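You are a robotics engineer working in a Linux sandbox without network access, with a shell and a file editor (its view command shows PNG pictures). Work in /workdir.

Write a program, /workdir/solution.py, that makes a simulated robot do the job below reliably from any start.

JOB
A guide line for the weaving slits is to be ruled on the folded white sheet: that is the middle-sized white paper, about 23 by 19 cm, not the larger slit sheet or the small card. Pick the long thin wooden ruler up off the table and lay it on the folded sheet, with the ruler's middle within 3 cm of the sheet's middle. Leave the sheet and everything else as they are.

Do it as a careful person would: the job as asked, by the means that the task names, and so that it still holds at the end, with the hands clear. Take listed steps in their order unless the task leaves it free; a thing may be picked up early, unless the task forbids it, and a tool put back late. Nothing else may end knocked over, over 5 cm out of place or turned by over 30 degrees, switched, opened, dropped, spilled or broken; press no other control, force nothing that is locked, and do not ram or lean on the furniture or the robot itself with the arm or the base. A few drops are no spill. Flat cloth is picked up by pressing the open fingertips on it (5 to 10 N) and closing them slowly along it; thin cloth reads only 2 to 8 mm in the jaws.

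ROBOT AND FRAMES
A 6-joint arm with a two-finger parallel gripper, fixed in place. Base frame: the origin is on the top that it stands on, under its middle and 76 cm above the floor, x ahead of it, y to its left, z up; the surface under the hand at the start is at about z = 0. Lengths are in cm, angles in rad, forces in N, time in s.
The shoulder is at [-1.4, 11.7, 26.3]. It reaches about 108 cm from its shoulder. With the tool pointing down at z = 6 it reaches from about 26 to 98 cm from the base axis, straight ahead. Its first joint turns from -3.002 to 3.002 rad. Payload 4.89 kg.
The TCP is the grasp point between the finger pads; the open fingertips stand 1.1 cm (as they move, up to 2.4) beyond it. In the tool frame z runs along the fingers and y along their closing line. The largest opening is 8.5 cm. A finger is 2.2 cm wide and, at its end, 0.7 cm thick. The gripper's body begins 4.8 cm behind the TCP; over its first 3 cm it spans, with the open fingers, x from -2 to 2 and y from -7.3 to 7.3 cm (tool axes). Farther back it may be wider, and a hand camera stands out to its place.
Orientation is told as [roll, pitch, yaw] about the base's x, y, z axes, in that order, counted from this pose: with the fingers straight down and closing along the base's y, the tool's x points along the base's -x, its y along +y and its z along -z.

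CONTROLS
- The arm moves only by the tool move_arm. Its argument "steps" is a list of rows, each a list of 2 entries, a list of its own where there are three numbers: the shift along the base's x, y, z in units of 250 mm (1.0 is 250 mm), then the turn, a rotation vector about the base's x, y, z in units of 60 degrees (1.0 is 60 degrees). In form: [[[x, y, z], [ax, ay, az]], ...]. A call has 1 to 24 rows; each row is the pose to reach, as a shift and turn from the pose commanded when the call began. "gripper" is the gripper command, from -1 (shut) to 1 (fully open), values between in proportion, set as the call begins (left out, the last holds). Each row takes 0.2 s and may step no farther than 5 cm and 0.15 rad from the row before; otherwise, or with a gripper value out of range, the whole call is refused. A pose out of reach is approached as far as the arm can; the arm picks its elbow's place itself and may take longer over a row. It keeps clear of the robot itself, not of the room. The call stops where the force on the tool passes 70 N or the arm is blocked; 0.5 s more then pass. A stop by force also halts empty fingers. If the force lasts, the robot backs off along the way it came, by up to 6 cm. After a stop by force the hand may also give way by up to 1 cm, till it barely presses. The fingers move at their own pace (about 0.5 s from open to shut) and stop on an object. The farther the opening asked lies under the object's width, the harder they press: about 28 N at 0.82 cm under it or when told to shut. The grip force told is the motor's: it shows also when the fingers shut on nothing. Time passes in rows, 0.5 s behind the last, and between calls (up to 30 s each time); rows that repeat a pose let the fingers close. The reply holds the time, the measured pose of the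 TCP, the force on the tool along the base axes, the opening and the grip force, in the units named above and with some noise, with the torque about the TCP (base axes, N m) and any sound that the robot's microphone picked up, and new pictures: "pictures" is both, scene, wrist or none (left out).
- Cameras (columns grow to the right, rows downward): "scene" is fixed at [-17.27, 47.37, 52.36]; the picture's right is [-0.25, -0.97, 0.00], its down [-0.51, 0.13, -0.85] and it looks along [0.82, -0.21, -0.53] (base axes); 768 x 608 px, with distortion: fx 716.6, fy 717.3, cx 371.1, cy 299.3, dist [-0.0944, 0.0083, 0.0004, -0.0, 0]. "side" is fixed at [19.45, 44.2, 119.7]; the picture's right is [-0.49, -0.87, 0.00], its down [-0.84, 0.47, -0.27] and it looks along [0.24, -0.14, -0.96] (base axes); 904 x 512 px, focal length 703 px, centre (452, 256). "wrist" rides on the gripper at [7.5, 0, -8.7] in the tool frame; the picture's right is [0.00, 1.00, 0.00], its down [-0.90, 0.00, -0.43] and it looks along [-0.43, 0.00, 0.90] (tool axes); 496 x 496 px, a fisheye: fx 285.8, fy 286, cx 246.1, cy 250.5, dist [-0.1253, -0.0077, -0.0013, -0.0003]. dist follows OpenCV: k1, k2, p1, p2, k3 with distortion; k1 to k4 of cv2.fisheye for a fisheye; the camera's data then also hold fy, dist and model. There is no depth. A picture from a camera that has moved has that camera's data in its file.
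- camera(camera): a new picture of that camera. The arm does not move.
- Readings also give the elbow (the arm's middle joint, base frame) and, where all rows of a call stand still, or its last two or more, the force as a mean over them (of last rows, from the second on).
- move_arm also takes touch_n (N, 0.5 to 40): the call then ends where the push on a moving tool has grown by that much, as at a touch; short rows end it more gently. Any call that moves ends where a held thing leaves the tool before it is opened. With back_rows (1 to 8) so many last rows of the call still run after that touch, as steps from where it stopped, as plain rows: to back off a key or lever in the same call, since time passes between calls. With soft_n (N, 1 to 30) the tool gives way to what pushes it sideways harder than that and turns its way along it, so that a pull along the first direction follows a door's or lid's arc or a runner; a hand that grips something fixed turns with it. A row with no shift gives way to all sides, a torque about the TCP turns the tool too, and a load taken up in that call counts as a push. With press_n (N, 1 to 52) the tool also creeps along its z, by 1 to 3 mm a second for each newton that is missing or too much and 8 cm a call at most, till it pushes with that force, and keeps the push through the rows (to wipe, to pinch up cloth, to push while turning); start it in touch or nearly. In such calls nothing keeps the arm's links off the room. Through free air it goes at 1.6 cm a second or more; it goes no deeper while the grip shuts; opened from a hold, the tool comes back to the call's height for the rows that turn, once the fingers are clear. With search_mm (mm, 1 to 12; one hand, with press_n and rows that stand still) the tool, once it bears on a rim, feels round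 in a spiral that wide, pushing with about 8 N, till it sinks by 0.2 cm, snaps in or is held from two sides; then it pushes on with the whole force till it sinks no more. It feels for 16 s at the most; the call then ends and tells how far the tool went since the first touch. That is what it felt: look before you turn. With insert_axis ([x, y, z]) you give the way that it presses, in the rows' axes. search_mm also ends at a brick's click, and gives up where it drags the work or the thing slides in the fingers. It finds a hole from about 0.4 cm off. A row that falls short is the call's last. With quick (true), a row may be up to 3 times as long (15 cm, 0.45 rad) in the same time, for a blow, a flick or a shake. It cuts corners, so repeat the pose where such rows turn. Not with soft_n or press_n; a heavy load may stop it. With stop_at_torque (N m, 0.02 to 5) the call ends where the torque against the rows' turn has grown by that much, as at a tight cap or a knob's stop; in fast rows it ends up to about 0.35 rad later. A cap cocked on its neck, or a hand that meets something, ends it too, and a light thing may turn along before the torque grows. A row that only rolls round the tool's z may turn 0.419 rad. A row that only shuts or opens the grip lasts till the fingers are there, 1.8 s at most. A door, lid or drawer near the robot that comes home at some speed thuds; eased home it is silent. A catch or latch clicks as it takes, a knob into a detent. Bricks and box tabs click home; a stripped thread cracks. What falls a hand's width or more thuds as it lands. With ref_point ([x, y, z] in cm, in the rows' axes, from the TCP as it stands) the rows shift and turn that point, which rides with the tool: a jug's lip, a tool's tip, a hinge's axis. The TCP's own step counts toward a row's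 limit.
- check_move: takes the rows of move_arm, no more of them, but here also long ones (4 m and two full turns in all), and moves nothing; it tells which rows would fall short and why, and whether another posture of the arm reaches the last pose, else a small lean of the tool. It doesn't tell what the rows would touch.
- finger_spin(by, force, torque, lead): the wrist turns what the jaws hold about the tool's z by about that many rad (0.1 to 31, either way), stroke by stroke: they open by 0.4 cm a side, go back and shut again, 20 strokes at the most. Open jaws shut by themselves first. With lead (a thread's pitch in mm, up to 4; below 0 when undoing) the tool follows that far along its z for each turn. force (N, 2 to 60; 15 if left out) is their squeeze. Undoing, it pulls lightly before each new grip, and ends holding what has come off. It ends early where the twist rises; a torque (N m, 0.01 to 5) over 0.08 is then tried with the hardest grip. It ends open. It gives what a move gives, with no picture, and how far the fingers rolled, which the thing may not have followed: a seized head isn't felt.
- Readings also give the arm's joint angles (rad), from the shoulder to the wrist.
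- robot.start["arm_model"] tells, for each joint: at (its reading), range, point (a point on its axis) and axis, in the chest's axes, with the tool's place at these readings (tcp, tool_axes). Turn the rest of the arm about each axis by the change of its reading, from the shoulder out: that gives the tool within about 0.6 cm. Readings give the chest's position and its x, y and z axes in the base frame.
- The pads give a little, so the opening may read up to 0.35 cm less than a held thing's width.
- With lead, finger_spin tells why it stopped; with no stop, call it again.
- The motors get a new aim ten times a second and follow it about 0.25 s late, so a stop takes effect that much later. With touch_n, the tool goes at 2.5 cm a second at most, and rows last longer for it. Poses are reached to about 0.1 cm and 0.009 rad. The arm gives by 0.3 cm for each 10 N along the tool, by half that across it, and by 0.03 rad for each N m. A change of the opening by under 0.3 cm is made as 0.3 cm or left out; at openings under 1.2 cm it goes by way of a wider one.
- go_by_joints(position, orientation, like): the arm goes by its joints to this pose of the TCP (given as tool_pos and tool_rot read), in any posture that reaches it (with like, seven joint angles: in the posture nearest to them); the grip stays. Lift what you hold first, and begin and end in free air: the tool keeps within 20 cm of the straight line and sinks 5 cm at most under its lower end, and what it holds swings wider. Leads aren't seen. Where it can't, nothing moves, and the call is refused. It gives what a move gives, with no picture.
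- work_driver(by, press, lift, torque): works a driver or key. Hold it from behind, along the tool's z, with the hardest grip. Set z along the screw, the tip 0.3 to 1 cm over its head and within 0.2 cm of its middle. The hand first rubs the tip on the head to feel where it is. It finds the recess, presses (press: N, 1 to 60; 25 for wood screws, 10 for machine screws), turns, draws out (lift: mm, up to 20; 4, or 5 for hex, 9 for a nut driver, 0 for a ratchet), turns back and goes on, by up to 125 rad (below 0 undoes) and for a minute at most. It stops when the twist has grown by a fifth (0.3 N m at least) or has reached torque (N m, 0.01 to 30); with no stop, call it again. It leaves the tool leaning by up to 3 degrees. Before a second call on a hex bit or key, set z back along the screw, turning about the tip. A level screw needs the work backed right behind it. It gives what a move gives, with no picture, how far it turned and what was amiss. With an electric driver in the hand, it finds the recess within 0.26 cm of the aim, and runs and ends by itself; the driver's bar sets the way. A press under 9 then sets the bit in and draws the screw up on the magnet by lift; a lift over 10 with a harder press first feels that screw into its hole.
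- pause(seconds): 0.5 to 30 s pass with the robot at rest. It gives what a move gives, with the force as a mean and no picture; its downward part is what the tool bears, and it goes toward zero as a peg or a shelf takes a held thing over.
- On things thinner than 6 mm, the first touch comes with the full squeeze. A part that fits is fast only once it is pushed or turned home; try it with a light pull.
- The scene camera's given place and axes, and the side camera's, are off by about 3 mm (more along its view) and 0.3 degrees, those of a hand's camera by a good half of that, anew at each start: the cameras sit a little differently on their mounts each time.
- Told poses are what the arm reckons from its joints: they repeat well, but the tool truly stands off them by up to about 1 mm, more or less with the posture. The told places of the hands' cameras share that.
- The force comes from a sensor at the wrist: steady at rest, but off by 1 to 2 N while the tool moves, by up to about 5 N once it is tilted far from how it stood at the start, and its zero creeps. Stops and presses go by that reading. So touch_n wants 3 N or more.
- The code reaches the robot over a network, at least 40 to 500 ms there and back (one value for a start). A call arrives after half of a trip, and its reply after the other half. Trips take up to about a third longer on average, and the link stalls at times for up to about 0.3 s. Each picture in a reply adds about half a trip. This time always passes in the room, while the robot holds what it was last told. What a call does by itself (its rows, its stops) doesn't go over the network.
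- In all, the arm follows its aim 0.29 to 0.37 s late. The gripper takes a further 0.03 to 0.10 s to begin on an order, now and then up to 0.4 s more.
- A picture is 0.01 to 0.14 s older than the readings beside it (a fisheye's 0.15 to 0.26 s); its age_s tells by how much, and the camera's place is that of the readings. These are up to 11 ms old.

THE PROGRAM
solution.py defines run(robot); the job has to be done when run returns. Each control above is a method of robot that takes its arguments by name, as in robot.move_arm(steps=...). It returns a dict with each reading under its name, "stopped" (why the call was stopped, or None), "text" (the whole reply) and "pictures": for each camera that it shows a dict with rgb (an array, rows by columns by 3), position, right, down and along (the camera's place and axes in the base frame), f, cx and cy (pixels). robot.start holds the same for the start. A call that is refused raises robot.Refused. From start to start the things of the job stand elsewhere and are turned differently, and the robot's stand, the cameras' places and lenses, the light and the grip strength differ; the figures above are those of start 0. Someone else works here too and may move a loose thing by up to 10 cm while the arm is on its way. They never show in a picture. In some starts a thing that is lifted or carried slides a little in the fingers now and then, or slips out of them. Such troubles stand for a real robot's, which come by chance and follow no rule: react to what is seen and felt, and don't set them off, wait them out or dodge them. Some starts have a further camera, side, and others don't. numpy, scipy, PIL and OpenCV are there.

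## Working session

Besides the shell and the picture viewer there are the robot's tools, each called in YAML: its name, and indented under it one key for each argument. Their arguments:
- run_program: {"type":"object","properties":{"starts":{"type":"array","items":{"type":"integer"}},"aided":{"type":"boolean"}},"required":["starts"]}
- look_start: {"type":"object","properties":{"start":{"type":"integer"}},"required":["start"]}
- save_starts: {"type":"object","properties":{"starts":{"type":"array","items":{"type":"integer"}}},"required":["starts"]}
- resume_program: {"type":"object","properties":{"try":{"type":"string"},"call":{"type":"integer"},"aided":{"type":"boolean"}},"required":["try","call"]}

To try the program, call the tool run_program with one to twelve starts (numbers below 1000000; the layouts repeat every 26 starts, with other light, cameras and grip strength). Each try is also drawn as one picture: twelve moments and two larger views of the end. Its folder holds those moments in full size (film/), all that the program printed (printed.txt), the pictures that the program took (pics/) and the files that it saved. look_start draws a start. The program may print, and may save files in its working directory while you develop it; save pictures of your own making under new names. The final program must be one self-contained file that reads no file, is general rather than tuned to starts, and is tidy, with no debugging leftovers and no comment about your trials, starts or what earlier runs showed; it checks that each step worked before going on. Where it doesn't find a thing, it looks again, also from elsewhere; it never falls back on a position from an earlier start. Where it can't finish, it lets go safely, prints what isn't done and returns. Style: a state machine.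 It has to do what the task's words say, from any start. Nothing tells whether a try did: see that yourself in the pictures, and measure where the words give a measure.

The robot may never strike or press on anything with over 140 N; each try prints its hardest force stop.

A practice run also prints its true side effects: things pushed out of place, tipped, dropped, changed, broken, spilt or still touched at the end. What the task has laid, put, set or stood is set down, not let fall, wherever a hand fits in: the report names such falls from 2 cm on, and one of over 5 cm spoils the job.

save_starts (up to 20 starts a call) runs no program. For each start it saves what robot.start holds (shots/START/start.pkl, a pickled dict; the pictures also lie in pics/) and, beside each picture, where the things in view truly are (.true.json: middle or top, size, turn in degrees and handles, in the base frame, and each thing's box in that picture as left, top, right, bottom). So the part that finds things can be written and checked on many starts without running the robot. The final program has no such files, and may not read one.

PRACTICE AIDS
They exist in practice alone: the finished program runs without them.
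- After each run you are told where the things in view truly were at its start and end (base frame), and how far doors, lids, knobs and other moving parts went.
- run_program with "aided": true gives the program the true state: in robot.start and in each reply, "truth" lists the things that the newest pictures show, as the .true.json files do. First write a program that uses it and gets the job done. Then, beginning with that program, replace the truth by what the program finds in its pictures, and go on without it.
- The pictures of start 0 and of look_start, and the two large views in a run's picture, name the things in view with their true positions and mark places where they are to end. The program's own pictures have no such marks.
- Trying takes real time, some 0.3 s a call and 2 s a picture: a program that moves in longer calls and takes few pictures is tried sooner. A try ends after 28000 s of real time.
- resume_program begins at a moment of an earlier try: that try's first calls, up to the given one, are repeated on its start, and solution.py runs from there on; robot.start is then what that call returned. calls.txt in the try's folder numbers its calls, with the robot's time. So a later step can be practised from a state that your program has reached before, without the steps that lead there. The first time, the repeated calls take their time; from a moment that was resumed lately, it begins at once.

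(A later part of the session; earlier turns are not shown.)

run_program:
  starts: [129,130,131,132,133,134,135,136,137,138]

```text
start 129: the program ran to its end; ended at 52 s after 33 calls; force stops 0; side effects: none; picture: runs/018_start129/film.png
truly, at the start (base frame, cm): wooden ruler middle [10.5, 60.5, 0.2], turned -90.0 degrees; folded white sheet middle [26.4, 63.8, 0.2], its own corners [[31.7, 75.1, 0.0], [35.7, 54.8, 0.0], [35.6, 54.6, 0.1], [31.3, 75.2, 0.1]], 52% lying open
truly, at the end (base frame, cm): wooden ruler middle [26.3, 63.8, 0.3], turned -80.0 degrees; folded white sheet middle [26.4, 63.8, 0.1], its own corners [[31.7, 75.1, 0.0], [35.7, 54.8, 0.0], [35.6, 54.6, 0.2], [31.3, 75.2, 0.2]], 52% lying open; red mechanical pencil middle [30.4, 46.3, 0.4], turned 114.0 degrees; pencil button middle [37.0, 49.0, 0.6], slid to -0.0 (shut 0.0, open 0.2); artificial rose posy middle [40.6, 84.0, 2.1], turned -90.0 degrees; eraser middle [47.5, 72.0, 0.6], turned -110.0 degrees; bone folder middle [49.9, 57.3, 0.3], turned -78.0 degrees; purple paper offcut middle [29.5, 91.2, 0.1], its own corners [[27.1, 91.1, 0.1], [31.3, 89.6, 0.2], [31.9, 91.3, 0.2], [27.7, 92.8, 0.1]], 100% lying open; red felt pen middle [55.8, 61.7, 0.6], turned -91.0 degrees; green paper offcut middle [18.5, 92.5, 0.1], its own corners [[16.5, 95.4, 0.1], [19.5, 89.1, 0.2], [20.5, 89.6, 0.2], [17.6, 95.9, 0.1]], 100% lying open; pink paper offcut middle [23.5, 93.5, 0.1], its own corners [[24.1, 96.3, 0.1], [21.3, 91.6, 0.1], [23.0, 90.6, 0.1], [25.7, 95.4, 0.1]], 100% lying open; pen cap middle [56.2, 56.4, 0.6], turned -92.0 degrees; orange clamp grip middle [54.7, 49.4, 0.9], turned to -0.0 degrees (shut 0.0, open 32.0); orange paper clamp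 middle [55.1, 48.9, 0.6], turned -140.0 degrees; blue felt pen middle [58.8, 61.1, 0.6], turned -96.0 degrees; pen cap middle [58.7, 55.8, 0.6], turned -97.0 degrees
truly, parts that move: pencil button slides from 0 (shut) to 2 (open) mm: -0 at the start, -0 to -0 on the way, -0 at the end; orange clamp grip turns from 0 (shut) to 32 (open) degrees: -0 at the start, -0 to -0 on the way, -0 at the end; middle table drawer slides from 0 (shut) to 320 (open) mm: 0 at the start, 0 to 0 on the way, 0 at the end
The ruler may have been moved: looking again.
Done: the ruler lies on the folded sheet, 0.4 cm from its middle.

start 130: the program ran to its end; ended at 105 s after 64 calls; force stops 0; side effects: none; picture: runs/018_start130/film.png
truly, at the start (base frame, cm): wooden ruler middle [38.1, 40.5, 0.2], turned -135.0 degrees; folded white sheet middle [63.8, 26.5, 0.2], its own corners [[75.5, 30.7, 0.0], [63.9, 13.5, 0.0], [63.8, 13.5, 0.1], [75.3, 31.0, 0.1]], 52% lying open; middle table drawer middle [50.9, 41.0, -10.0], slid to 0.0 (shut 0.0, open 32.0)
truly, at the end (base frame, cm): wooden ruler middle [63.9, 26.5, 0.3], turned -124.0 degrees; folded white sheet middle [63.8, 26.5, 0.1], its own corners [[75.5, 30.7, 0.0], [63.9, 13.5, 0.0], [63.8, 13.4, 0.2], [75.3, 31.0, 0.2]], 52% lying open; red mechanical pencil middle [54.2, 11.3, 0.4], turned 69.0 degrees; pencil button middle [60.8, 8.5, 0.6], slid to -0.0 (shut 0.0, open 0.2); artificial rose posy middle [88.1, 30.7, 2.1], turned -135.0 degrees; eraser middle [84.5, 17.3, 0.6], turned -155.0 degrees; bone folder middle [75.8, 5.2, 0.3], turned -123.0 degrees; purple paper offcut middle [85.3, 43.6, 0.1], its own corners [[83.6, 45.3, 0.1], [85.5, 41.2, 0.2], [87.1, 42.0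, 0.2], [85.2, 46.0, 0.1]], 100% lying open; red felt pen middle [83.1, 4.1, 0.6], turned -136.0 degrees; pen cap middle [79.6, 0.1, 0.6], turned -137.0 degrees; green paper offcut middle [78.5, 52.3, 0.1], its own corners [[79.2, 55.8, 0.1], [76.8, 49.2, 0.2], [77.9, 48.8, 0.2], [80.3, 55.4, 0.1]], 100% lying open; pink paper offcut middle [82.7, 49.5, 0.1], its own corners [[85.1, 51.1, 0.1], [79.8, 49.7, 0.1], [80.3, 47.8, 0.1], [85.6, 49.3, 0.1]], 100% lying open; orange clamp grip middle [73.6, -3.8, 0.9], turned to -0.0 degrees (shut 0.0, open 32.0); orange paper clamp middle [73.5, -4.3, 0.6], turned 175.0 degrees; blue felt pen middle [84.7, 1.6, 0.6], turned -141.0 degrees; pen cap middle [80.9, -2.1, 0.6], turned -142.0 degrees
truly, parts that move: middle table drawer slides from 0 (shut) to 320 (open) mm: 0 at the start, 0 to 0 on the way, 0 at the end; pencil button slides from 0 (shut) to 2 (open) mm: -0 at the start, -0 to -0 on the way, -0 at the end; orange clamp grip turns from 0 (shut) to 32 (open) degrees: -0 at the start, -0 to -0 on the way, -0 at the end
The ruler may have been moved: looking again.
The ruler is not in the jaws: looking for it again.
The ruler is not in the jaws: looking for it again.
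Done: the ruler lies on the folded sheet, 0.5 cm from its middle.

start 131: the program ran to its end; ended at 107 s after 54 calls; force stops 0; side effects: none; picture: runs/018_start131/film.png
truly, at the start (base frame, cm): wooden ruler middle [4.2, 87.8, 0.2], turned -90.0 degrees; folded white sheet middle [26.4, 58.8, 0.2], its own corners [[31.7, 70.1, 0.0], [35.7, 49.7, 0.0], [35.6, 49.6, 0.1], [31.3, 70.2, 0.1]], 52% lying open; middle table drawer middle [7.0, 60.0, -10.0], slid to 0.0 (shut 0.0, open 32.0); red mechanical pencil middle [30.4, 41.3, 0.4], turned 114.0 degrees; pencil button middle [37.0, 44.0, 0.6], slid to -0.0 (shut 0.0, open 0.2)
truly, at the end (base frame, cm): wooden ruler middle [26.4, 58.8, 0.3], turned -79.0 degrees; folded white sheet middle [26.6, 58.8, 0.1], its own corners [[31.9, 70.1, 0.0], [35.8, 49.6, 0.0], [35.7, 49.5, 0.2], [31.6, 70.1, 0.2]], 52% lying open; red mechanical pencil middle [30.4, 41.3, 0.4], turned 114.0 degrees; pencil button middle [37.0, 44.0, 0.6], slid to -0.0 (shut 0.0, open 0.2); artificial rose posy middle [40.6, 79.0, 2.1], turned -90.0 degrees; eraser middle [47.5, 67.0, 0.6], turned -110.0 degrees; bone folder middle [50.0, 52.2, 0.3], turned -78.0 degrees; purple paper offcut middle [29.5, 86.2, 0.1], its own corners [[27.1, 86.1, 0.1], [31.3, 84.6, 0.2], [31.9, 86.3, 0.2], [27.7, 87.8, 0.1]], 100% lying open; red felt pen middle [55.8, 56.6, 0.6], turned -91.0 degrees; green paper offcut middle [18.5, 87.5, 0.1], its own corners [[16.5, 90.4, 0.1], [19.5, 84.1, 0.2], [20.6, 84.6, 0.2], [17.6, 90.9, 0.1]], 100% lying open; pink paper offcut middle [23.5, 88.5, 0.1], its own corners [[24.1, 91.3, 0.1], [21.3, 86.6, 0.1], [23.0, 85.6, 0.1], [25.7, 90.4, 0.1]], 100% lying open; middle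 table drawer middle [7.0, 60.0, -10.0], slid to 0.0 (shut 0.0, open 32.0); pen cap middle [56.2, 51.4, 0.6], turned -92.0 degrees; orange clamp grip middle [54.7, 44.4, 0.9], turned to -0.0 degrees (shut 0.0, open 32.0); orange paper clamp middle [55.1, 43.9, 0.6], turned -140.0 degrees; blue felt pen middle [58.8, 56.0, 0.6], turned -96.0 degrees
truly, parts that move: middle table drawer slides from 0 (shut) to 320 (open) mm: 0 at the start, 0 to 0 on the way, 0 at the end; pencil button slides from 0 (shut) to 2 (open) mm: -0 at the start, -0 to -0 on the way, -0 at the end; orange clamp grip turns from 0 (shut) to 32 (open) degrees: -0 at the start, -0 to -0 on the way, -0 at the end; left table drawer slides from 0 (shut) to 320 (open) mm: -0 at the start, -0 to -0 on the way, -0 at the end; lamp head turns from 0 (shut) to 45 (open) degrees: 0 at the start, 0 to 0 on the way, 0 at the end
The ruler is not in the jaws: looking for it again.
The ruler is not in the jaws: looking for it again.
Done: the ruler lies on the folded sheet, 0.5 cm from its middle.

start 132: the program ran to its end; ended at 42 s after 23 calls; force stops 0; side effects: none; picture: runs/018_start132/film.png
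truly, at the start (base frame, cm): wooden ruler middle [27.6, 33.9, 0.2], turned -135.0 degrees; folded white sheet middle [60.3, 22.9, 0.2], its own corners [[72.0, 27.2, 0.0], [60.4, 9.9, 0.0], [60.2, 9.9, 0.1], [71.8, 27.5, 0.1]], 52% lying open
truly, at the end (base frame, cm): wooden ruler middle [60.4, 22.8, 0.3], turned -130.0 degrees; folded white sheet middle [60.3, 22.9, 0.1], its own corners [[72.0, 27.2, 0.0], [60.4, 10.0, 0.0], [60.3, 9.9, 0.2], [71.8, 27.5, 0.2]], 52% lying open; red mechanical pencil middle [50.7, 7.8, 0.4], turned 69.0 degrees; pencil button middle [57.3, 5.0, 0.6], slid to -0.0 (shut 0.0, open 0.2); artificial rose posy middle [84.5, 27.1, 2.1], turned -135.0 degrees; eraser middle [81.0, 13.8, 0.6], turned -155.0 degrees; bone folder middle [72.3, 1.6, 0.3], turned -123.0 degrees; purple paper offcut middle [81.8, 40.1, 0.1], its own corners [[80.0, 41.7, 0.1], [81.9, 37.7, 0.2], [83.6, 38.4, 0.2], [81.7, 42.5, 0.1]], 100% lying open; red felt pen middle [79.5, 0.6, 0.6], turned -136.0 degrees; green paper offcut middle [74.9, 48.8, 0.1], its own corners [[75.6, 52.3, 0.1], [73.2, 45.7, 0.2], [74.4, 45.3, 0.2], [76.7, 51.9, 0.1]], 100% lying open; pen cap middle [76.1, -3.4, 0.6], turned -137.0 degrees; pink paper offcut middle [79.2, 46.0, 0.1], its own corners [[81.6, 47.6, 0.1], [76.3, 46.1, 0.1], [76.8, 44.3, 0.1], [82.1, 45.7, 0.1]], 100% lying open; middle table drawer middle [47.4, 37.5, -10.0], slid to 0.0 (shut 0.0, open 32.0); orange clamp grip middle [70.0, -7.3, 0.9], turned to -0.0 degrees (shut 0.0, open 32.0); orange paper clamp middle [70.0, -7.9, 0.6], turned 175.0 degrees; blue felt pen middle [81.2, -1.9, 0.6], turned -141.0 degrees
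truly, parts that move: pencil button slides from 0 (shut) to 2 (open) mm: -0 at the start, -0 to -0 on the way, -0 at the end; middle table drawer slides from 0 (shut) to 320 (open) mm: 0 at the start, 0 to 0 on the way, 0 at the end; orange clamp grip turns from 0 (shut) to 32 (open) degrees: -0 at the start, -0 to -0 on the way, -0 at the end; right table drawer slides from 0 (shut) to 320 (open) mm: 0 at the start, 0 to 0 on the way, 0 at the end
Done: the ruler lies on the folded sheet, 0.4 cm from its middle.

start 133: the program ran to its end; ended at 136 s after 85 calls; force stops 0; side effects: none; picture: runs/018_start133/film.png
truly, at the start (base frame, cm): wooden ruler middle [25.7, 35.5, 0.2], turned -135.0 degrees; folded white sheet middle [56.7, 19.4, 0.2], its own corners [[68.5, 23.7, 0.0], [56.9, 6.4, 0.0], [56.7, 6.4, 0.1], [68.2, 24.0, 0.1]], 52% lying open; pencil button middle [53.7, 1.5, 0.6], slid to -0.0 (shut 0.0, open 0.2); red mechanical pencil middle [47.2, 4.2, 0.4], turned 69.0 degrees; bone folder middle [68.7, -1.9, 0.3], turned -123.0 degrees; eraser middle [77.4, 10.3, 0.6], turned -155.0 degrees; artificial rose posy middle [81.0, 23.6, 2.1], turned -135.0 degrees; red felt pen middle [76.0, -2.9, 0.6], turned -136.0 degrees; pen cap middle [72.6, -7.0, 0.6], turned -137.0 degrees; orange clamp grip middle [66.5, -10.8, 0.9], turned to -0.0 degrees (shut 0.0, open 32.0); orange paper clamp middle [66.5, -11.4, 0.6], turned 175.0 degrees; blue felt pen middle [77.7, -5.4, 0.6], turned -141.0 degrees; pen cap middle [73.9, -9.2, 0.6], turned -142.0 degrees; gift tag middle [59.4, -14.8, 0.1], its own corners [[57.3, -10.0, 0.0], [54.1, -14.5, 0.0], [60.0, -18.6, 0.0], [63.2, -14.1, 0.0]], 100% lying open; glue stick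 cap middle [53.0, -19.1, 7.6], turned -135.0 degrees; teal glue stick middle [53.0, -19.1, 3.6], turned -135.0 degrees
truly, at the end (base frame, cm): wooden ruler middle [56.6, 19.6, 0.3], turned -124.0 degrees; folded white sheet middle [56.6, 19.6, 0.1], its own corners [[68.4, 23.6, 0.0], [56.5, 6.6, 0.0], [56.3, 6.6, 0.2], [68.2, 23.9, 0.2]], 52% lying open; red mechanical pencil middle [47.2, 4.2, 0.4], turned 69.0 degrees; pencil button middle [53.7, 1.5, 0.6], slid to -0.0 (shut 0.0, open 0.2); artificial rose posy middle [81.0, 23.6, 2.1], turned -135.0 degrees; eraser middle [77.4, 10.3, 0.6], turned -155.0 degrees; bone folder middle [68.7, -1.9, 0.3], turned -123.0 degrees; purple paper offcut middle [78.3, 36.6, 0.1], its own corners [[76.5, 38.2, 0.1], [78.4, 34.2, 0.2], [80.0, 34.9, 0.2], [78.1, 39.0, 0.1]], 100% lying open; red felt pen middle [76.0, -2.9, 0.6], turned -136.0 degrees; green paper offcut middle [71.4, 45.3, 0.1], its own corners [[72.1, 48.7, 0.1], [69.7, 42.2, 0.2], [70.8, 41.8, 0.2], [73.2, 48.3, 0.1]], 100% lying open; middle table drawer middle [43.8, 33.9, -10.0], slid to 0.0 (shut 0.0, open 32.0); pen cap middle [72.6, -7.0, 0.6], turned -137.0 degrees; pink paper offcut middle [75.7, 42.4, 0.1], its own corners [[78.1, 44.1, 0.1], [72.8, 42.6, 0.1], [73.2, 40.8, 0.1], [78.6, 42.2, 0.1]], 100% lying open; orange clamp grip middle [66.5, -10.8, 0.9], turned to -0.0 degrees (shut 0.0, open 32.0); orange paper clamp middle [66.5, -11.4, 0.6], turned 175.0 degrees; blue felt pen middle [77.7, -5.4, 0.6], turned -141.0 degrees
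truly, parts that move: pencil button slides from 0 (shut) to 2 (open) mm: -0 at the start, -0 to -0 on the way, -0 at the end; orange clamp grip turns from 0 (shut) to 32 (open) degrees: -0 at the start, -0 to -0 on the way, -0 at the end; middle table drawer slides from 0 (shut) to 320 (open) mm: 0 at the start, 0 to 0 on the way, 0 at the end; right table drawer slides from 0 (shut) to 320 (open) mm: 0 at the start, 0 to 0 on the way, 0 at the end
The ruler is not in the jaws: looking for it again.
The ruler is not in the jaws: looking for it again.
The ruler may have been moved: looking again.
The ruler is not in the jaws: looking for it again.
The ruler may have been moved: looking again.
Done: the ruler lies on the folded sheet, 0.4 cm from its middle.

start 134: the program ran to its end; ended at 95 s after 65 calls; force stops 0; side effects: none; picture: runs/018_start134/film.png
truly, at the start (base frame, cm): wooden ruler middle [37.3, 50.6, 0.2], turned -135.0 degrees; folded white sheet middle [56.7, 19.4, 0.2], its own corners [[68.5, 23.7, 0.0], [56.9, 6.4, 0.0], [56.7, 6.4, 0.1], [68.2, 24.0, 0.1]], 52% lying open; glue stick cap middle [53.0, -19.1, 7.6], turned -135.0 degrees; pencil button middle [53.7, 1.5, 0.6], slid to -0.0 (shut 0.0, open 0.2); red mechanical pencil middle [47.2, 4.2, 0.4], turned 69.0 degrees; teal glue stick middle [53.0, -19.1, 3.6], turned -135.0 degrees; gift tag middle [59.4, -14.8, 0.1], its own corners [[57.3, -10.0, 0.0], [54.1, -14.5, 0.0], [60.0, -18.6, 0.0], [63.2, -14.1, 0.0]], 100% lying open; teal glue stick knob middle [53.0, -19.1, 0.7], turned to -0.0 degrees (shut 0.0, open 540.0); orange clamp grip middle [66.5, -10.8, 0.9], turned to -0.0 degrees (shut 0.0, open 32.0); slit weaving sheet middle [33.6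, -8.8, 0.1], its own corners [[31.0, 9.1, 0.0], [15.8, -5.3, 0.0], [36.2, -26.8, 0.0], [51.4, -12.4, 0.0]], 100% lying open; orange paper clamp middle [66.5, -11.4, 0.6], turned 175.0 degrees; bone folder middle [68.7, -1.9, 0.3], turned -123.0 degrees; pen cap middle [72.6, -7.0, 0.6], turned -137.0 degrees; pen cap middle [73.9, -9.2, 0.6], turned -142.0 degrees; punch lever middle [50.7, -32.3, 4.7], turned to -0.0 degrees (shut 0.0, open 13.0); orange colouring pencil middle [68.5, -27.8, 9.0], turned 120.0 degrees
truly, at the end (base frame, cm): wooden ruler middle [56.8, 19.5, 0.3], turned -129.0 degrees; folded white sheet middle [57.0, 19.2, 0.1], its own corners [[68.8, 23.4, 0.0], [57.1, 6.2, 0.0], [57.0, 6.2, 0.2], [68.6, 23.7, 0.2]], 52% lying open; red mechanical pencil middle [47.2, 4.2, 0.4], turned 69.0 degrees; pencil button middle [53.7, 1.5, 0.6], slid to -0.0 (shut 0.0, open 0.2); artificial rose posy middle [81.0, 23.6, 2.1], turned -135.0 degrees; eraser middle [77.4, 10.3, 0.6], turned -155.0 degrees; bone folder middle [68.7, -1.9, 0.3], turned -123.0 degrees; purple paper offcut middle [78.3, 36.6, 0.1], its own corners [[76.5, 38.2, 0.1], [78.4, 34.2, 0.2], [80.0, 34.9, 0.2], [78.1, 39.0, 0.1]], 100% lying open; red felt pen middle [76.0, -2.9, 0.6], turned -136.0 degrees; green paper offcut middle [71.4, 45.3, 0.1], its own corners [[72.1, 48.7, 0.1], [69.7, 42.2, 0.2], [70.8, 41.8, 0.2], [73.2, 48.3, 0.1]], 100% lying open; pen cap middle [72.6, -7.0, 0.6], turned -137.0 degrees; pink paper offcut middle [75.7, 42.4, 0.1], its own corners [[78.1, 44.1, 0.1], [72.8, 42.6, 0.1], [73.2, 40.8, 0.1], [78.6, 42.2, 0.1]], 100% lying open; orange clamp grip middle [66.5, -10.8, 0.9], turned to -0.0 degrees (shut 0.0, open 32.0); orange paper clamp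 middle [66.5, -11.4, 0.6], turned 175.0 degrees; blue felt pen middle [77.7, -5.4, 0.6], turned -141.0 degrees; pen cap middle [73.9, -9.2, 0.6], turned -142.0 degrees
truly, parts that move: pencil button slides from 0 (shut) to 2 (open) mm: -0 at the start, -0 to -0 on the way, -0 at the end; teal glue stick knob turns from 0 (shut) to 540 (open) degrees: -0 at the start, -0 to -0 on the way, -0 at the end; orange clamp grip turns from 0 (shut) to 32 (open) degrees: -0 at the start, -0 to -0 on the way, -0 at the end; punch lever turns from 0 (shut) to 13 (open) degrees: -0 at the start, -0 to -0 on the way, -0 at the end
The ruler may have been moved: looking again.
The ruler is not in the jaws: looking for it again.
The ruler is not in the jaws: looking for it again.
Done: the ruler lies on the folded sheet, 0.6 cm from its middle.

start 135: the program ran to its end; ended at 46 s after 25 calls; force stops 0; side effects: none; picture: runs/018_start135/film.png
truly, at the start (base frame, cm): wooden ruler middle [10.2, 56.5, 0.2], turned -90.0 degrees; folded white sheet middle [26.4, 58.8, 0.2], its own corners [[31.7, 70.1, 0.0], [35.7, 49.7, 0.0], [35.6, 49.6, 0.1], [31.3, 70.2, 0.1]], 52% lying open; red mechanical pencil middle [30.4, 41.3, 0.4], turned 114.0 degrees; middle table drawer middle [7.0, 60.0, -10.0], slid to 0.0 (shut 0.0, open 32.0); pencil button middle [37.0, 44.0, 0.6], slid to -0.0 (shut 0.0, open 0.2); artificial rose posy middle [40.6, 79.0, 2.1], turned -90.0 degrees; green paper offcut middle [18.5, 87.5, 0.1], its own corners [[16.5, 90.4, 0.1], [19.5, 84.1, 0.2], [20.6, 84.6, 0.2], [17.6, 90.9, 0.1]], 100% lying open; pink paper offcut middle [23.5, 88.5, 0.1], its own corners [[24.1, 91.3, 0.1], [21.3, 86.6, 0.1], [23.0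, 85.6, 0.1], [25.7, 90.4, 0.1]], 100% lying open; purple paper offcut middle [29.5, 86.2, 0.1], its own corners [[27.1, 86.1, 0.1], [31.3, 84.6, 0.2], [31.9, 86.3, 0.2], [27.7, 87.8, 0.1]], 100% lying open; eraser middle [47.5, 67.0, 0.6], turned -110.0 degrees; bone folder middle [50.0, 52.2, 0.3], turned -78.0 degrees; lamp head middle [23.4, 95.7, 44.8], turned to 0.0 degrees (shut 0.0, open 45.0); slit weaving sheet middle [30.0, 22.5, 0.1], its own corners [[15.5, 33.4, 0.0], [14.9, 12.4, 0.0], [44.5, 11.6, 0.0], [45.1, 32.6, 0.0]], 100% lying open
truly, at the end (base frame, cm): wooden ruler middle [26.6, 59.0, 0.3], turned -80.0 degrees; folded white sheet middle [26.4, 58.8, 0.1], its own corners [[31.7, 70.1, 0.0], [35.7, 49.7, 0.0], [35.6, 49.6, 0.2], [31.4, 70.2, 0.2]], 52% lying open; red mechanical pencil middle [30.4, 41.3, 0.4], turned 114.0 degrees; pencil button middle [37.0, 44.0, 0.6], slid to -0.0 (shut 0.0, open 0.2); artificial rose posy middle [40.6, 79.0, 2.1], turned -90.0 degrees; eraser middle [47.5, 67.0, 0.6], turned -110.0 degrees; bone folder middle [50.0, 52.2, 0.3], turned -78.0 degrees; purple paper offcut middle [29.5, 86.2, 0.1], its own corners [[27.1, 86.1, 0.1], [31.3, 84.6, 0.2], [31.9, 86.3, 0.2], [27.7, 87.8, 0.1]], 100% lying open; red felt pen middle [55.8, 56.6, 0.6], turned -91.0 degrees; pen cap middle [56.2, 51.4, 0.6], turned -92.0 degrees; green paper offcut middle [18.5, 87.5, 0.1], its own corners [[16.5, 90.4, 0.1], [19.5, 84.1, 0.2], [20.6, 84.6, 0.2], [17.6, 90.9, 0.1]], 100% lying open; pink paper offcut middle [23.5, 88.5, 0.1], its own corners [[24.1, 91.3, 0.1], [21.3, 86.6, 0.1], [23.0, 85.6, 0.1], [25.7, 90.4, 0.1]], 100% lying open; middle table drawer middle [7.0, 60.0, -10.0], slid to 0.0 (shut 0.0, open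 32.0); orange clamp grip middle [54.7, 44.4, 0.9], turned to -0.0 degrees (shut 0.0, open 32.0); orange paper clamp middle [55.1, 43.9, 0.6], turned -140.0 degrees; blue felt pen middle [58.8, 56.0, 0.6], turned -96.0 degrees
truly, parts that move: middle table drawer slides from 0 (shut) to 320 (open) mm: 0 at the start, 0 to 0 on the way, 0 at the end; pencil button slides from 0 (shut) to 2 (open) mm: -0 at the start, -0 to -0 on the way, -0 at the end; lamp head turns from 0 (shut) to 45 (open) degrees: 0 at the start, 0 to 0 on the way, 0 at the end; teal glue stick knob turns from 0 (shut) to 540 (open) degrees: -0 at the start, -0 to -0 on the way, -0 at the end; orange clamp grip turns from 0 (shut) to 32 (open) degrees: -0 at the start, -0 to -0 on the way, -0 at the end
Done: the ruler lies on the folded sheet, 0.6 cm from its middle.

start 136: the program ran to its end; ended at 42 s after 23 calls; force stops 0; side effects: none; picture: runs/018_start136/film.png
truly, at the start (base frame, cm): wooden ruler middle [12.4, 49.6, 0.2], turned -90.0 degrees; folded white sheet middle [26.4, 53.8, 0.2], its own corners [[31.7, 65.1, 0.0], [35.7, 44.8, 0.0], [35.6, 44.6, 0.1], [31.3, 65.2, 0.1]], 52% lying open; glue stick cap middle [51.0, 24.0, 7.6], turned -90.0 degrees; teal glue stick middle [51.0, 24.0, 3.6], turned -90.0 degrees; teal glue stick knob middle [51.0, 24.0, 0.7], turned to -0.0 degrees (shut 0.0, open 540.0); gift tag middle [52.5, 31.5, 0.1], its own corners [[47.6, 33.4, 0.0], [48.5, 28.0, 0.0], [55.6, 29.3, 0.0], [54.7, 34.7, 0.0]], 100% lying open; orange colouring pencil middle [68.1, 28.8, 9.0], turned 165.0 degrees; orange clamp grip middle [54.7, 39.4, 0.9], turned to -0.0 degrees (shut 0.0, open 32.0); orange paper clamp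 middle [55.1, 38.9, 0.6], turned -140.0 degrees; punch lever middle [58.7, 13.0, 4.7], turned to -0.0 degrees (shut 0.0, open 13.0); pencil button middle [37.0, 39.0, 0.6], slid to -0.0 (shut 0.0, open 0.2); purple colouring pencil middle [72.1, 25.2, 9.0], turned -70.0 degrees; green colouring pencil middle [72.9, 30.3, 9.0], turned 50.0 degrees; red mechanical pencil middle [30.4, 36.3, 0.4], turned 114.0 degrees; pen cap middle [56.2, 46.4, 0.6], turned -92.0 degrees; bone folder middle [49.9, 47.3, 0.3], turned -78.0 degrees
truly, at the end (base frame, cm): wooden ruler middle [26.3, 53.9, 0.3], turned -80.0 degrees; folded white sheet middle [26.4, 53.8, 0.1], its own corners [[31.7, 65.1, 0.0], [35.7, 44.7, 0.0], [35.6, 44.6, 0.2], [31.3, 65.2, 0.2]], 52% lying open; red mechanical pencil middle [30.4, 36.3, 0.4], turned 114.0 degrees; pencil button middle [37.0, 39.0, 0.6], slid to -0.0 (shut 0.0, open 0.2); artificial rose posy middle [40.6, 74.0, 2.1], turned -90.0 degrees; eraser middle [47.5, 62.0, 0.6], turned -110.0 degrees; bone folder middle [49.9, 47.3, 0.3], turned -78.0 degrees; purple paper offcut middle [29.5, 81.2, 0.1], its own corners [[27.1, 81.1, 0.1], [31.3, 79.6, 0.2], [31.9, 81.3, 0.2], [27.7, 82.8, 0.1]], 100% lying open; red felt pen middle [55.8, 51.7, 0.6], turned -91.0 degrees; green paper offcut middle [18.5, 82.5, 0.1], its own corners [[16.5, 85.4, 0.1], [19.5, 79.1, 0.2], [20.5, 79.6, 0.2], [17.6, 85.9, 0.1]], 100% lying open; pink paper offcut middle [23.5, 83.5, 0.1], its own corners [[24.1, 86.3, 0.1], [21.3, 81.6, 0.1], [23.0, 80.6, 0.1], [25.7, 85.4, 0.1]], 100% lying open; pen cap middle [56.2, 46.4, 0.6], turned -92.0 degrees; orange clamp grip middle [54.7, 39.4, 0.9], turned to -0.0 degrees (shut 0.0, open 32.0); orange paper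 clamp middle [55.1, 38.9, 0.6], turned -140.0 degrees; blue felt pen middle [58.8, 51.1, 0.6], turned -96.0 degrees; pen cap middle [58.7, 45.8, 0.6], turned -97.0 degrees
truly, parts that move: teal glue stick knob turns from 0 (shut) to 540 (open) degrees: -0 at the start, -0 to -0 on the way, -0 at the end; orange clamp grip turns from 0 (shut) to 32 (open) degrees: -0 at the start, -0 to -0 on the way, -0 at the end; punch lever turns from 0 (shut) to 13 (open) degrees: -0 at the start, -0 to -0 on the way, -0 at the end; pencil button slides from 0 (shut) to 2 (open) mm: -0 at the start, -0 to -0 on the way, -0 at the end
Done: the ruler lies on the folded sheet, 0.4 cm from its middle.

start 137: the program ran to its end; ended at 45 s after 23 calls; force stops 0; side effects: none; picture: runs/018_start137/film.png
truly, at the start (base frame, cm): wooden ruler middle [-0.4, 41.6, 0.2], turned -90.0 degrees; folded white sheet middle [26.4, 53.8, 0.2], its own corners [[31.7, 65.1, 0.0], [35.7, 44.7, 0.0], [35.6, 44.6, 0.1], [31.3, 65.2, 0.1]], 52% lying open; middle table drawer middle [7.0, 55.0, -10.0], slid to 0.0 (shut 0.0, open 32.0); red mechanical pencil middle [30.4, 36.3, 0.4], turned 114.0 degrees; pencil button middle [37.0, 39.0, 0.6], slid to -0.0 (shut 0.0, open 0.2); slit weaving sheet middle [30.0, 17.5, 0.1], its own corners [[15.5, 28.4, 0.0], [14.9, 7.4, 0.0], [44.5, 6.6, 0.0], [45.1, 27.6, 0.0]], 100% lying open; green paper offcut middle [18.5, 82.5, 0.1], its own corners [[16.5, 85.4, 0.1], [19.5, 79.1, 0.2], [20.6, 79.6, 0.2], [17.6, 85.9, 0.1]], 100% lying open
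truly, at the end (base frame, cm): wooden ruler middle [26.5, 53.9, 0.3], turned -80.0 degrees; folded white sheet middle [26.4, 53.8, 0.1], its own corners [[31.7, 65.1, 0.0], [35.7, 44.7, 0.0], [35.6, 44.6, 0.2], [31.3, 65.2, 0.2]], 52% lying open; red mechanical pencil middle [30.4, 36.3, 0.4], turned 114.0 degrees; pencil button middle [37.0, 39.0, 0.6], slid to -0.0 (shut 0.0, open 0.2); artificial rose posy middle [40.6, 74.0, 2.1], turned -90.0 degrees; eraser middle [47.5, 62.0, 0.6], turned -110.0 degrees; bone folder middle [50.0, 47.2, 0.3], turned -78.0 degrees; purple paper offcut middle [29.5, 81.2, 0.1], its own corners [[27.1, 81.1, 0.1], [31.3, 79.6, 0.2], [31.9, 81.3, 0.2], [27.7, 82.8, 0.1]], 100% lying open; red felt pen middle [55.8, 51.6, 0.6], turned -91.0 degrees; pen cap middle [56.2, 46.4, 0.6], turned -92.0 degrees; green paper offcut middle [18.5, 82.5, 0.1], its own corners [[16.5, 85.4, 0.1], [19.5, 79.1, 0.2], [20.6, 79.6, 0.2], [17.6, 85.9, 0.1]], 100% lying open; pink paper offcut middle [23.5, 83.5, 0.1], its own corners [[24.1, 86.3, 0.1], [21.3, 81.6, 0.1], [23.0, 80.6, 0.1], [25.7, 85.4, 0.1]], 100% lying open; middle table drawer middle [7.0, 55.0, -10.0], slid to 0.0 (shut 0.0, open 32.0); orange clamp grip middle [54.7, 39.4, 0.9], turned to -0.0 degrees (shut 0.0, open 32.0); orange paper clamp middle [55.1, 38.9, 0.6], turned -140.0 degrees; blue felt pen middle [58.8, 51.0, 0.6], turned -96.0 degrees
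truly, parts that move: middle table drawer slides from 0 (shut) to 320 (open) mm: 0 at the start, 0 to 0 on the way, 0 at the end; pencil button slides from 0 (shut) to 2 (open) mm: -0 at the start, -0 to -0 on the way, -0 at the end; orange clamp grip turns from 0 (shut) to 32 (open) degrees: -0 at the start, -0 to -0 on the way, -0 at the end; right table drawer slides from 0 (shut) to 320 (open) mm: 0 at the start, 0 to 0 on the way, 0 at the end
Done: the ruler lies on the folded sheet, 0.4 cm from its middle.

start 138: the program ran to its end; ended at 96 s after 54 calls; force stops 0; side effects: none; picture: runs/018_start138/film.png
truly, at the start (base frame, cm): wooden ruler middle [11.1, 80.0, 0.2], turned -90.0 degrees; folded white sheet middle [26.4, 58.8, 0.2], its own corners [[31.7, 70.1, 0.0], [35.7, 49.7, 0.0], [35.6, 49.6, 0.1], [31.3, 70.2, 0.1]], 52% lying open; slit weaving sheet middle [30.0, 22.5, 0.1], its own corners [[15.5, 33.4, 0.0], [14.9, 12.4, 0.0], [44.5, 11.6, 0.0], [45.1, 32.6, 0.0]], 100% lying open; glue stick cap middle [51.0, 29.0, 7.6], turned -90.0 degrees; red mechanical pencil middle [30.4, 41.3, 0.4], turned 114.0 degrees; teal glue stick middle [51.0, 29.0, 3.6], turned -90.0 degrees; pencil button middle [37.0, 44.0, 0.6], slid to -0.0 (shut 0.0, open 0.2); teal glue stick knob middle [51.0, 29.0, 0.7], turned to -0.0 degrees (shut 0.0, open 540.0); gift tag middle [52.5, 36.5, 0.1], its own corners [[47.6, 38.4, 0.0], [48.6, 33.0, 0.0], [55.6, 34.2, 0.0], [54.7, 39.7, 0.0]], 100% lying open; punch lever middle [58.7, 18.0, 4.7], turned to -0.0 degrees (shut 0.0, open 13.0); orange clamp grip middle [54.7, 44.4, 0.9], turned to -0.0 degrees (shut 0.0, open 32.0); orange paper clamp middle [55.1, 43.9, 0.6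], turned -140.0 degrees; hole punch middle [59.2, 18.0, 2.2], turned -90.0 degrees; bone folder middle [50.0, 52.2, 0.3], turned -78.0 degrees; red paper strip middle [31.6, -2.4, 0.0], its own corners [[29.9, 9.0, 0.1], [30.7, -13.9, 0.3], [33.2, -13.9, 0.3], [32.4, 9.1, 0.1]], 100% lying open; pen cap middle [56.2, 51.4, 0.6], turned -92.0 degrees
truly, at the end (base frame, cm): wooden ruler middle [26.3, 58.8, 0.3], turned -80.0 degrees; folded white sheet middle [26.4, 58.8, 0.1], its own corners [[31.7, 70.1, 0.0], [35.7, 49.7, 0.0], [35.7, 49.6, 0.2], [31.4, 70.2, 0.2]], 52% lying open; red mechanical pencil middle [30.4, 41.3, 0.4], turned 114.0 degrees; pencil button middle [37.0, 44.0, 0.6], slid to -0.0 (shut 0.0, open 0.2); artificial rose posy middle [40.6, 79.0, 2.1], turned -90.0 degrees; eraser middle [47.5, 67.0, 0.6], turned -110.0 degrees; bone folder middle [50.0, 52.2, 0.3], turned -78.0 degrees; purple paper offcut middle [29.5, 86.2, 0.1], its own corners [[27.1, 86.1, 0.1], [31.3, 84.6, 0.2], [31.9, 86.3, 0.2], [27.7, 87.8, 0.1]], 100% lying open; red felt pen middle [55.8, 56.6, 0.6], turned -91.0 degrees; green paper offcut middle [18.4, 87.5, 0.1], its own corners [[16.7, 90.6, 0.1], [19.1, 84.0, 0.2], [20.2, 84.4, 0.2], [17.8, 91.0, 0.1]], 100% lying open; pink paper offcut middle [23.5, 88.5, 0.1], its own corners [[24.1, 91.3, 0.1], [21.3, 86.6, 0.1], [23.0, 85.6, 0.1], [25.7, 90.4, 0.1]], 100% lying open; middle table drawer middle [7.0, 60.0, -10.0], slid to 0.0 (shut 0.0, open 32.0); pen cap middle [56.2, 51.4, 0.6], turned -92.0 degrees; orange clamp grip middle [54.7, 44.4, 0.9], turned to -0.0 degrees (shut 0.0, open 32.0); orange paper clamp middle [55.1, 43.9, 0.6], turned -140.0 degrees; blue felt pen middle [58.8, 56.0, 0.6], turned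 -96.0 degrees
truly, parts that move: pencil button slides from 0 (shut) to 2 (open) mm: -0 at the start, -0 to -0 on the way, -0 at the end; teal glue stick knob turns from 0 (shut) to 540 (open) degrees: -0 at the start, -0 to -0 on the way, -0 at the end; punch lever turns from 0 (shut) to 13 (open) degrees: -0 at the start, -0 to -0 on the way, -0 at the end; orange clamp grip turns from 0 (shut) to 32 (open) degrees: -0 at the start, -0 to -0 on the way, -0 at the end; middle table drawer slides from 0 (shut) to 320 (open) mm: 0 at the start, 0 to 0 on the way, 0 at the end; lamp head turns from 0 (shut) to 45 (open) degrees: 0 at the start, 0 to 0 on the way, 0 at the end
The ruler is not in the jaws: looking for it again.
The ruler is not in the jaws: looking for it again.
Done: the ruler lies on the folded sheet, 0.4 cm from its middle.
```

```bash
cd /workdir && ls runs/018_start133 runs/018_start133/film && python3 - <<'E'
from PIL import Image, ImageDraw
ims=[]
for s in range(129,139):
    im=Image.open(f'runs/018_start{s}/film.png').convert('RGB')
    ims.append((s,im))
print(ims[0][1].size)
E
```

```text
runs/018_start133:
calls.txt
film
film.png
pics
printed.txt
solution.py

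runs/018_start133/film:
00_0s.png
01_15s.png
02_27s.png
03_39s.png
04_55s.png
05_67s.png
06_77s.png
07_90s.png
08_102s.png
09_114s.png
10_128s.png
11_136s.png
(1280, 1000)
```

View /workdir/runs/018_start133/film.png

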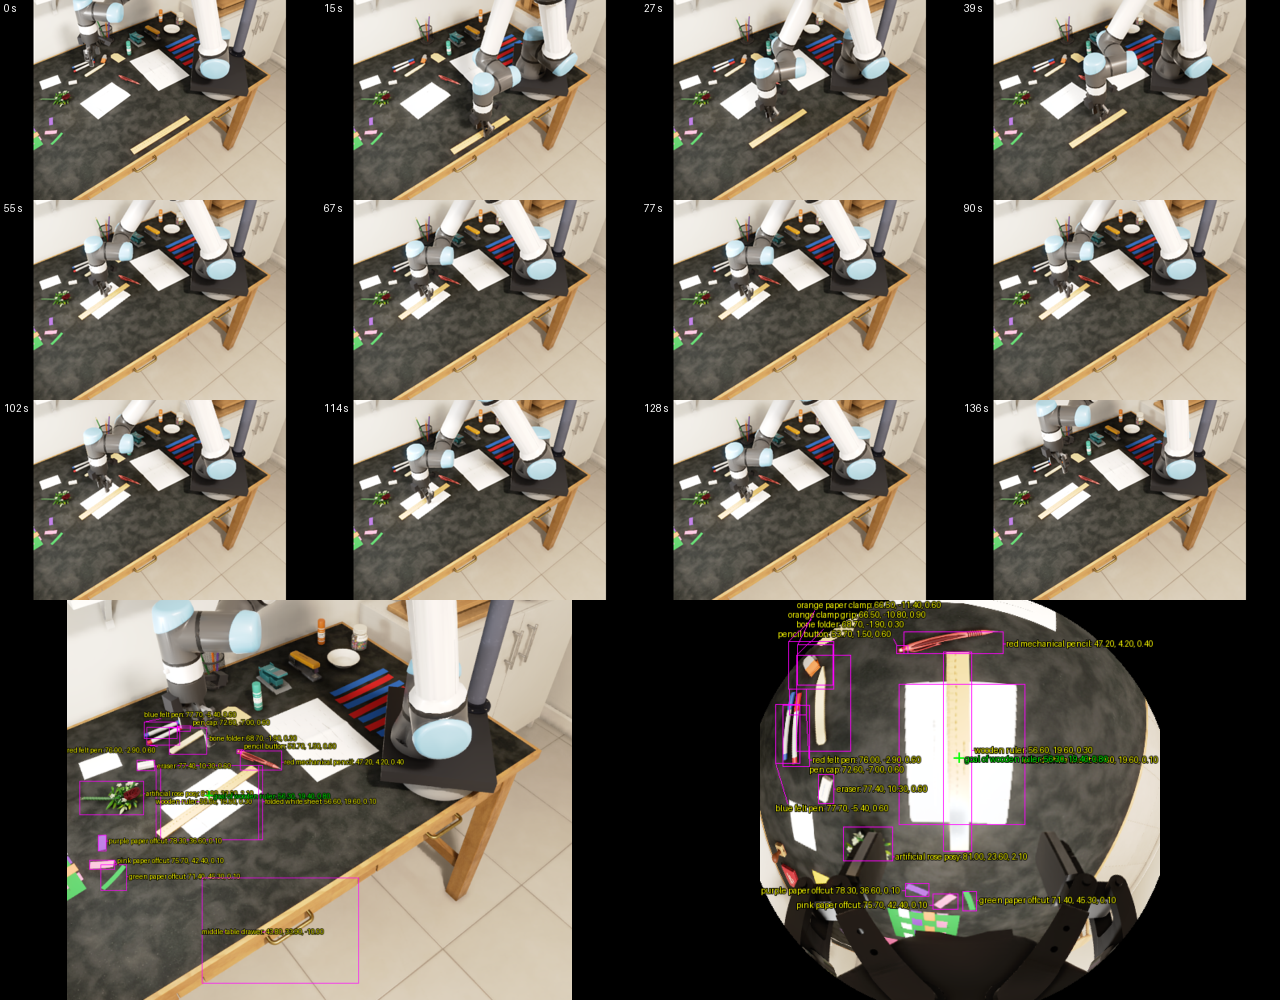

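```bash
cd /workdir && python3 - <<'E'
from PIL import Image, ImageDraw
import numpy as np
S=[129,130,131,132,134,135,136,137,138]
W=Image.new('RGB',(3*420,3*400))
for i,s in enumerate(S):
    im=Image.open(f'runs/018_start{s}/film.png').convert('RGB').crop((750,600,1170,1000))
    ImageDraw.Draw(im).text((5,385),str(s),fill=(255,255,255))
    W.paste(im,((i%3)*420,(i//3)*400))
W.save('ends_018.png')
r={129:((26.3,63.8),(26.4,63.8)),130:((63.9,26.5),(63.8,26.5)),131:((26.4,58.8),(26.6,58.8)),132:((60.4,22.8),(60.3,22.9)),133:((56.6,19.6),(56.6,19.6)),134:((56.8,19.5),(57.0,19.2)),135:((26.6,59.0),(26.4,58.8)),136:((26.3,53.9),(26.4,53.8)),137:((26.5,53.9),(26.4,53.8)),138:((26.3,58.8),(26.4,58.8))}
print({k:round(float(np.hypot(*np.subtract(*v))),2) for k,v in r.items()})
E
n=0;t=0;for d in runs/015_* runs/016_* runs/018_*; do c=$(grep -c 'not in the jaws' $d/printed.txt); n=$((n+c)); [ $c -gt 0 ] && t=$((t+1)); done; echo slips $n in $t tries; cmp solution.py final.py && cmp solution.py runs/018_start138/solution.py && echo identical
```

```text
{129: 0.1, 130: 0.1, 131: 0.2, 132: 0.14, 133: 0.0, 134: 0.36, 135: 0.28, 136: 0.14, 137: 0.14, 138: 0.1}
slips 28 in 16 tries
identical
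```

View /workdir/ends_018.png

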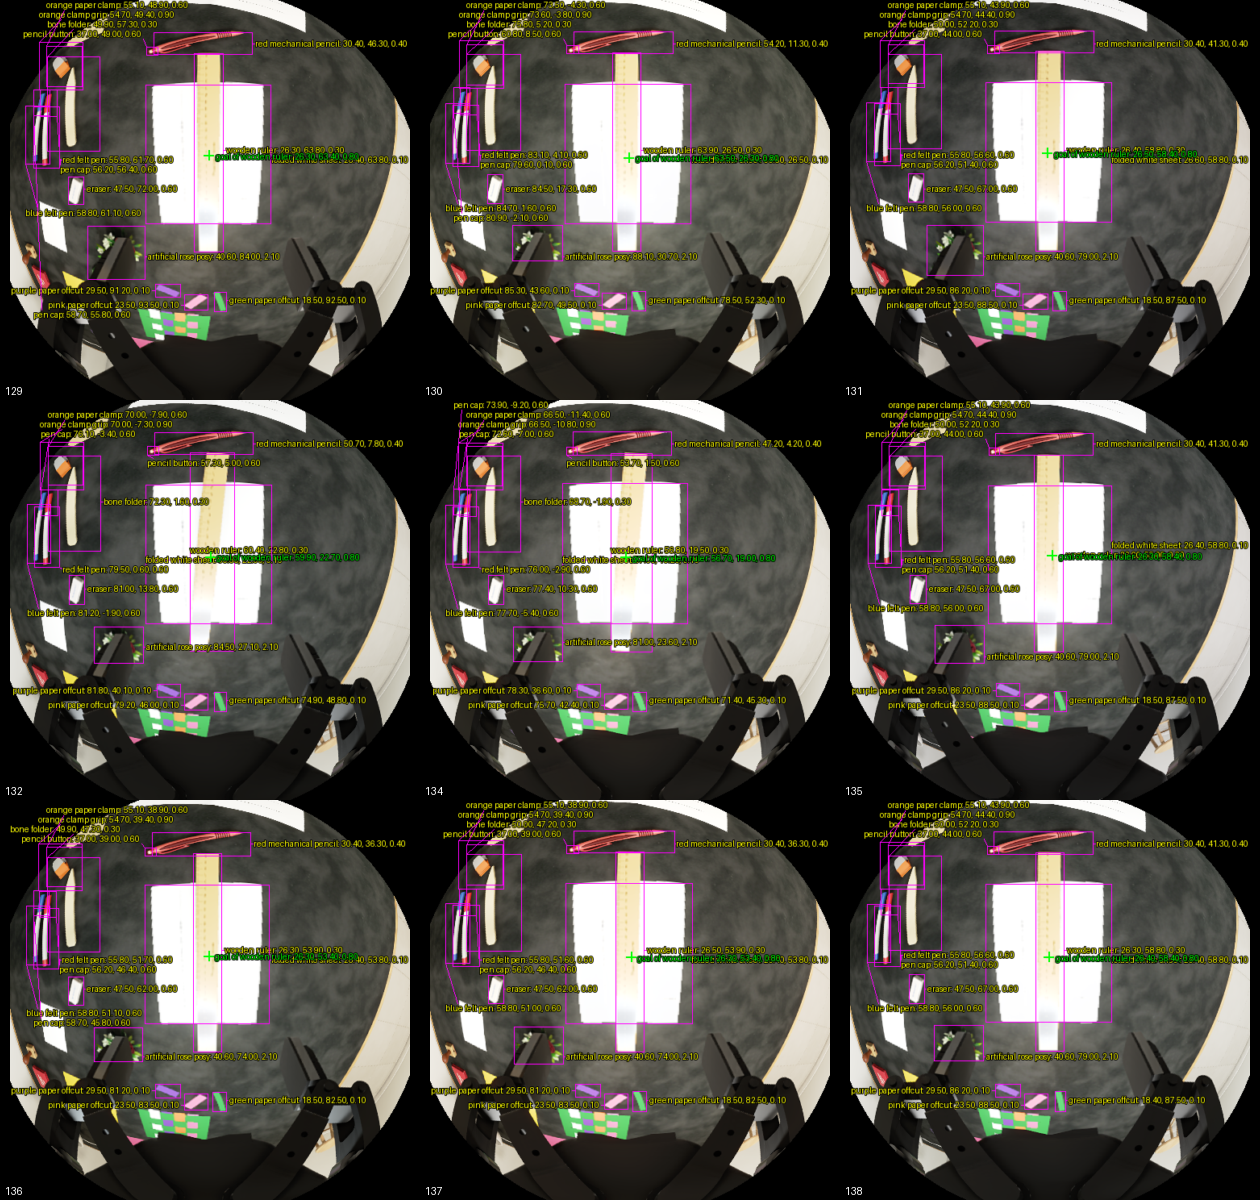

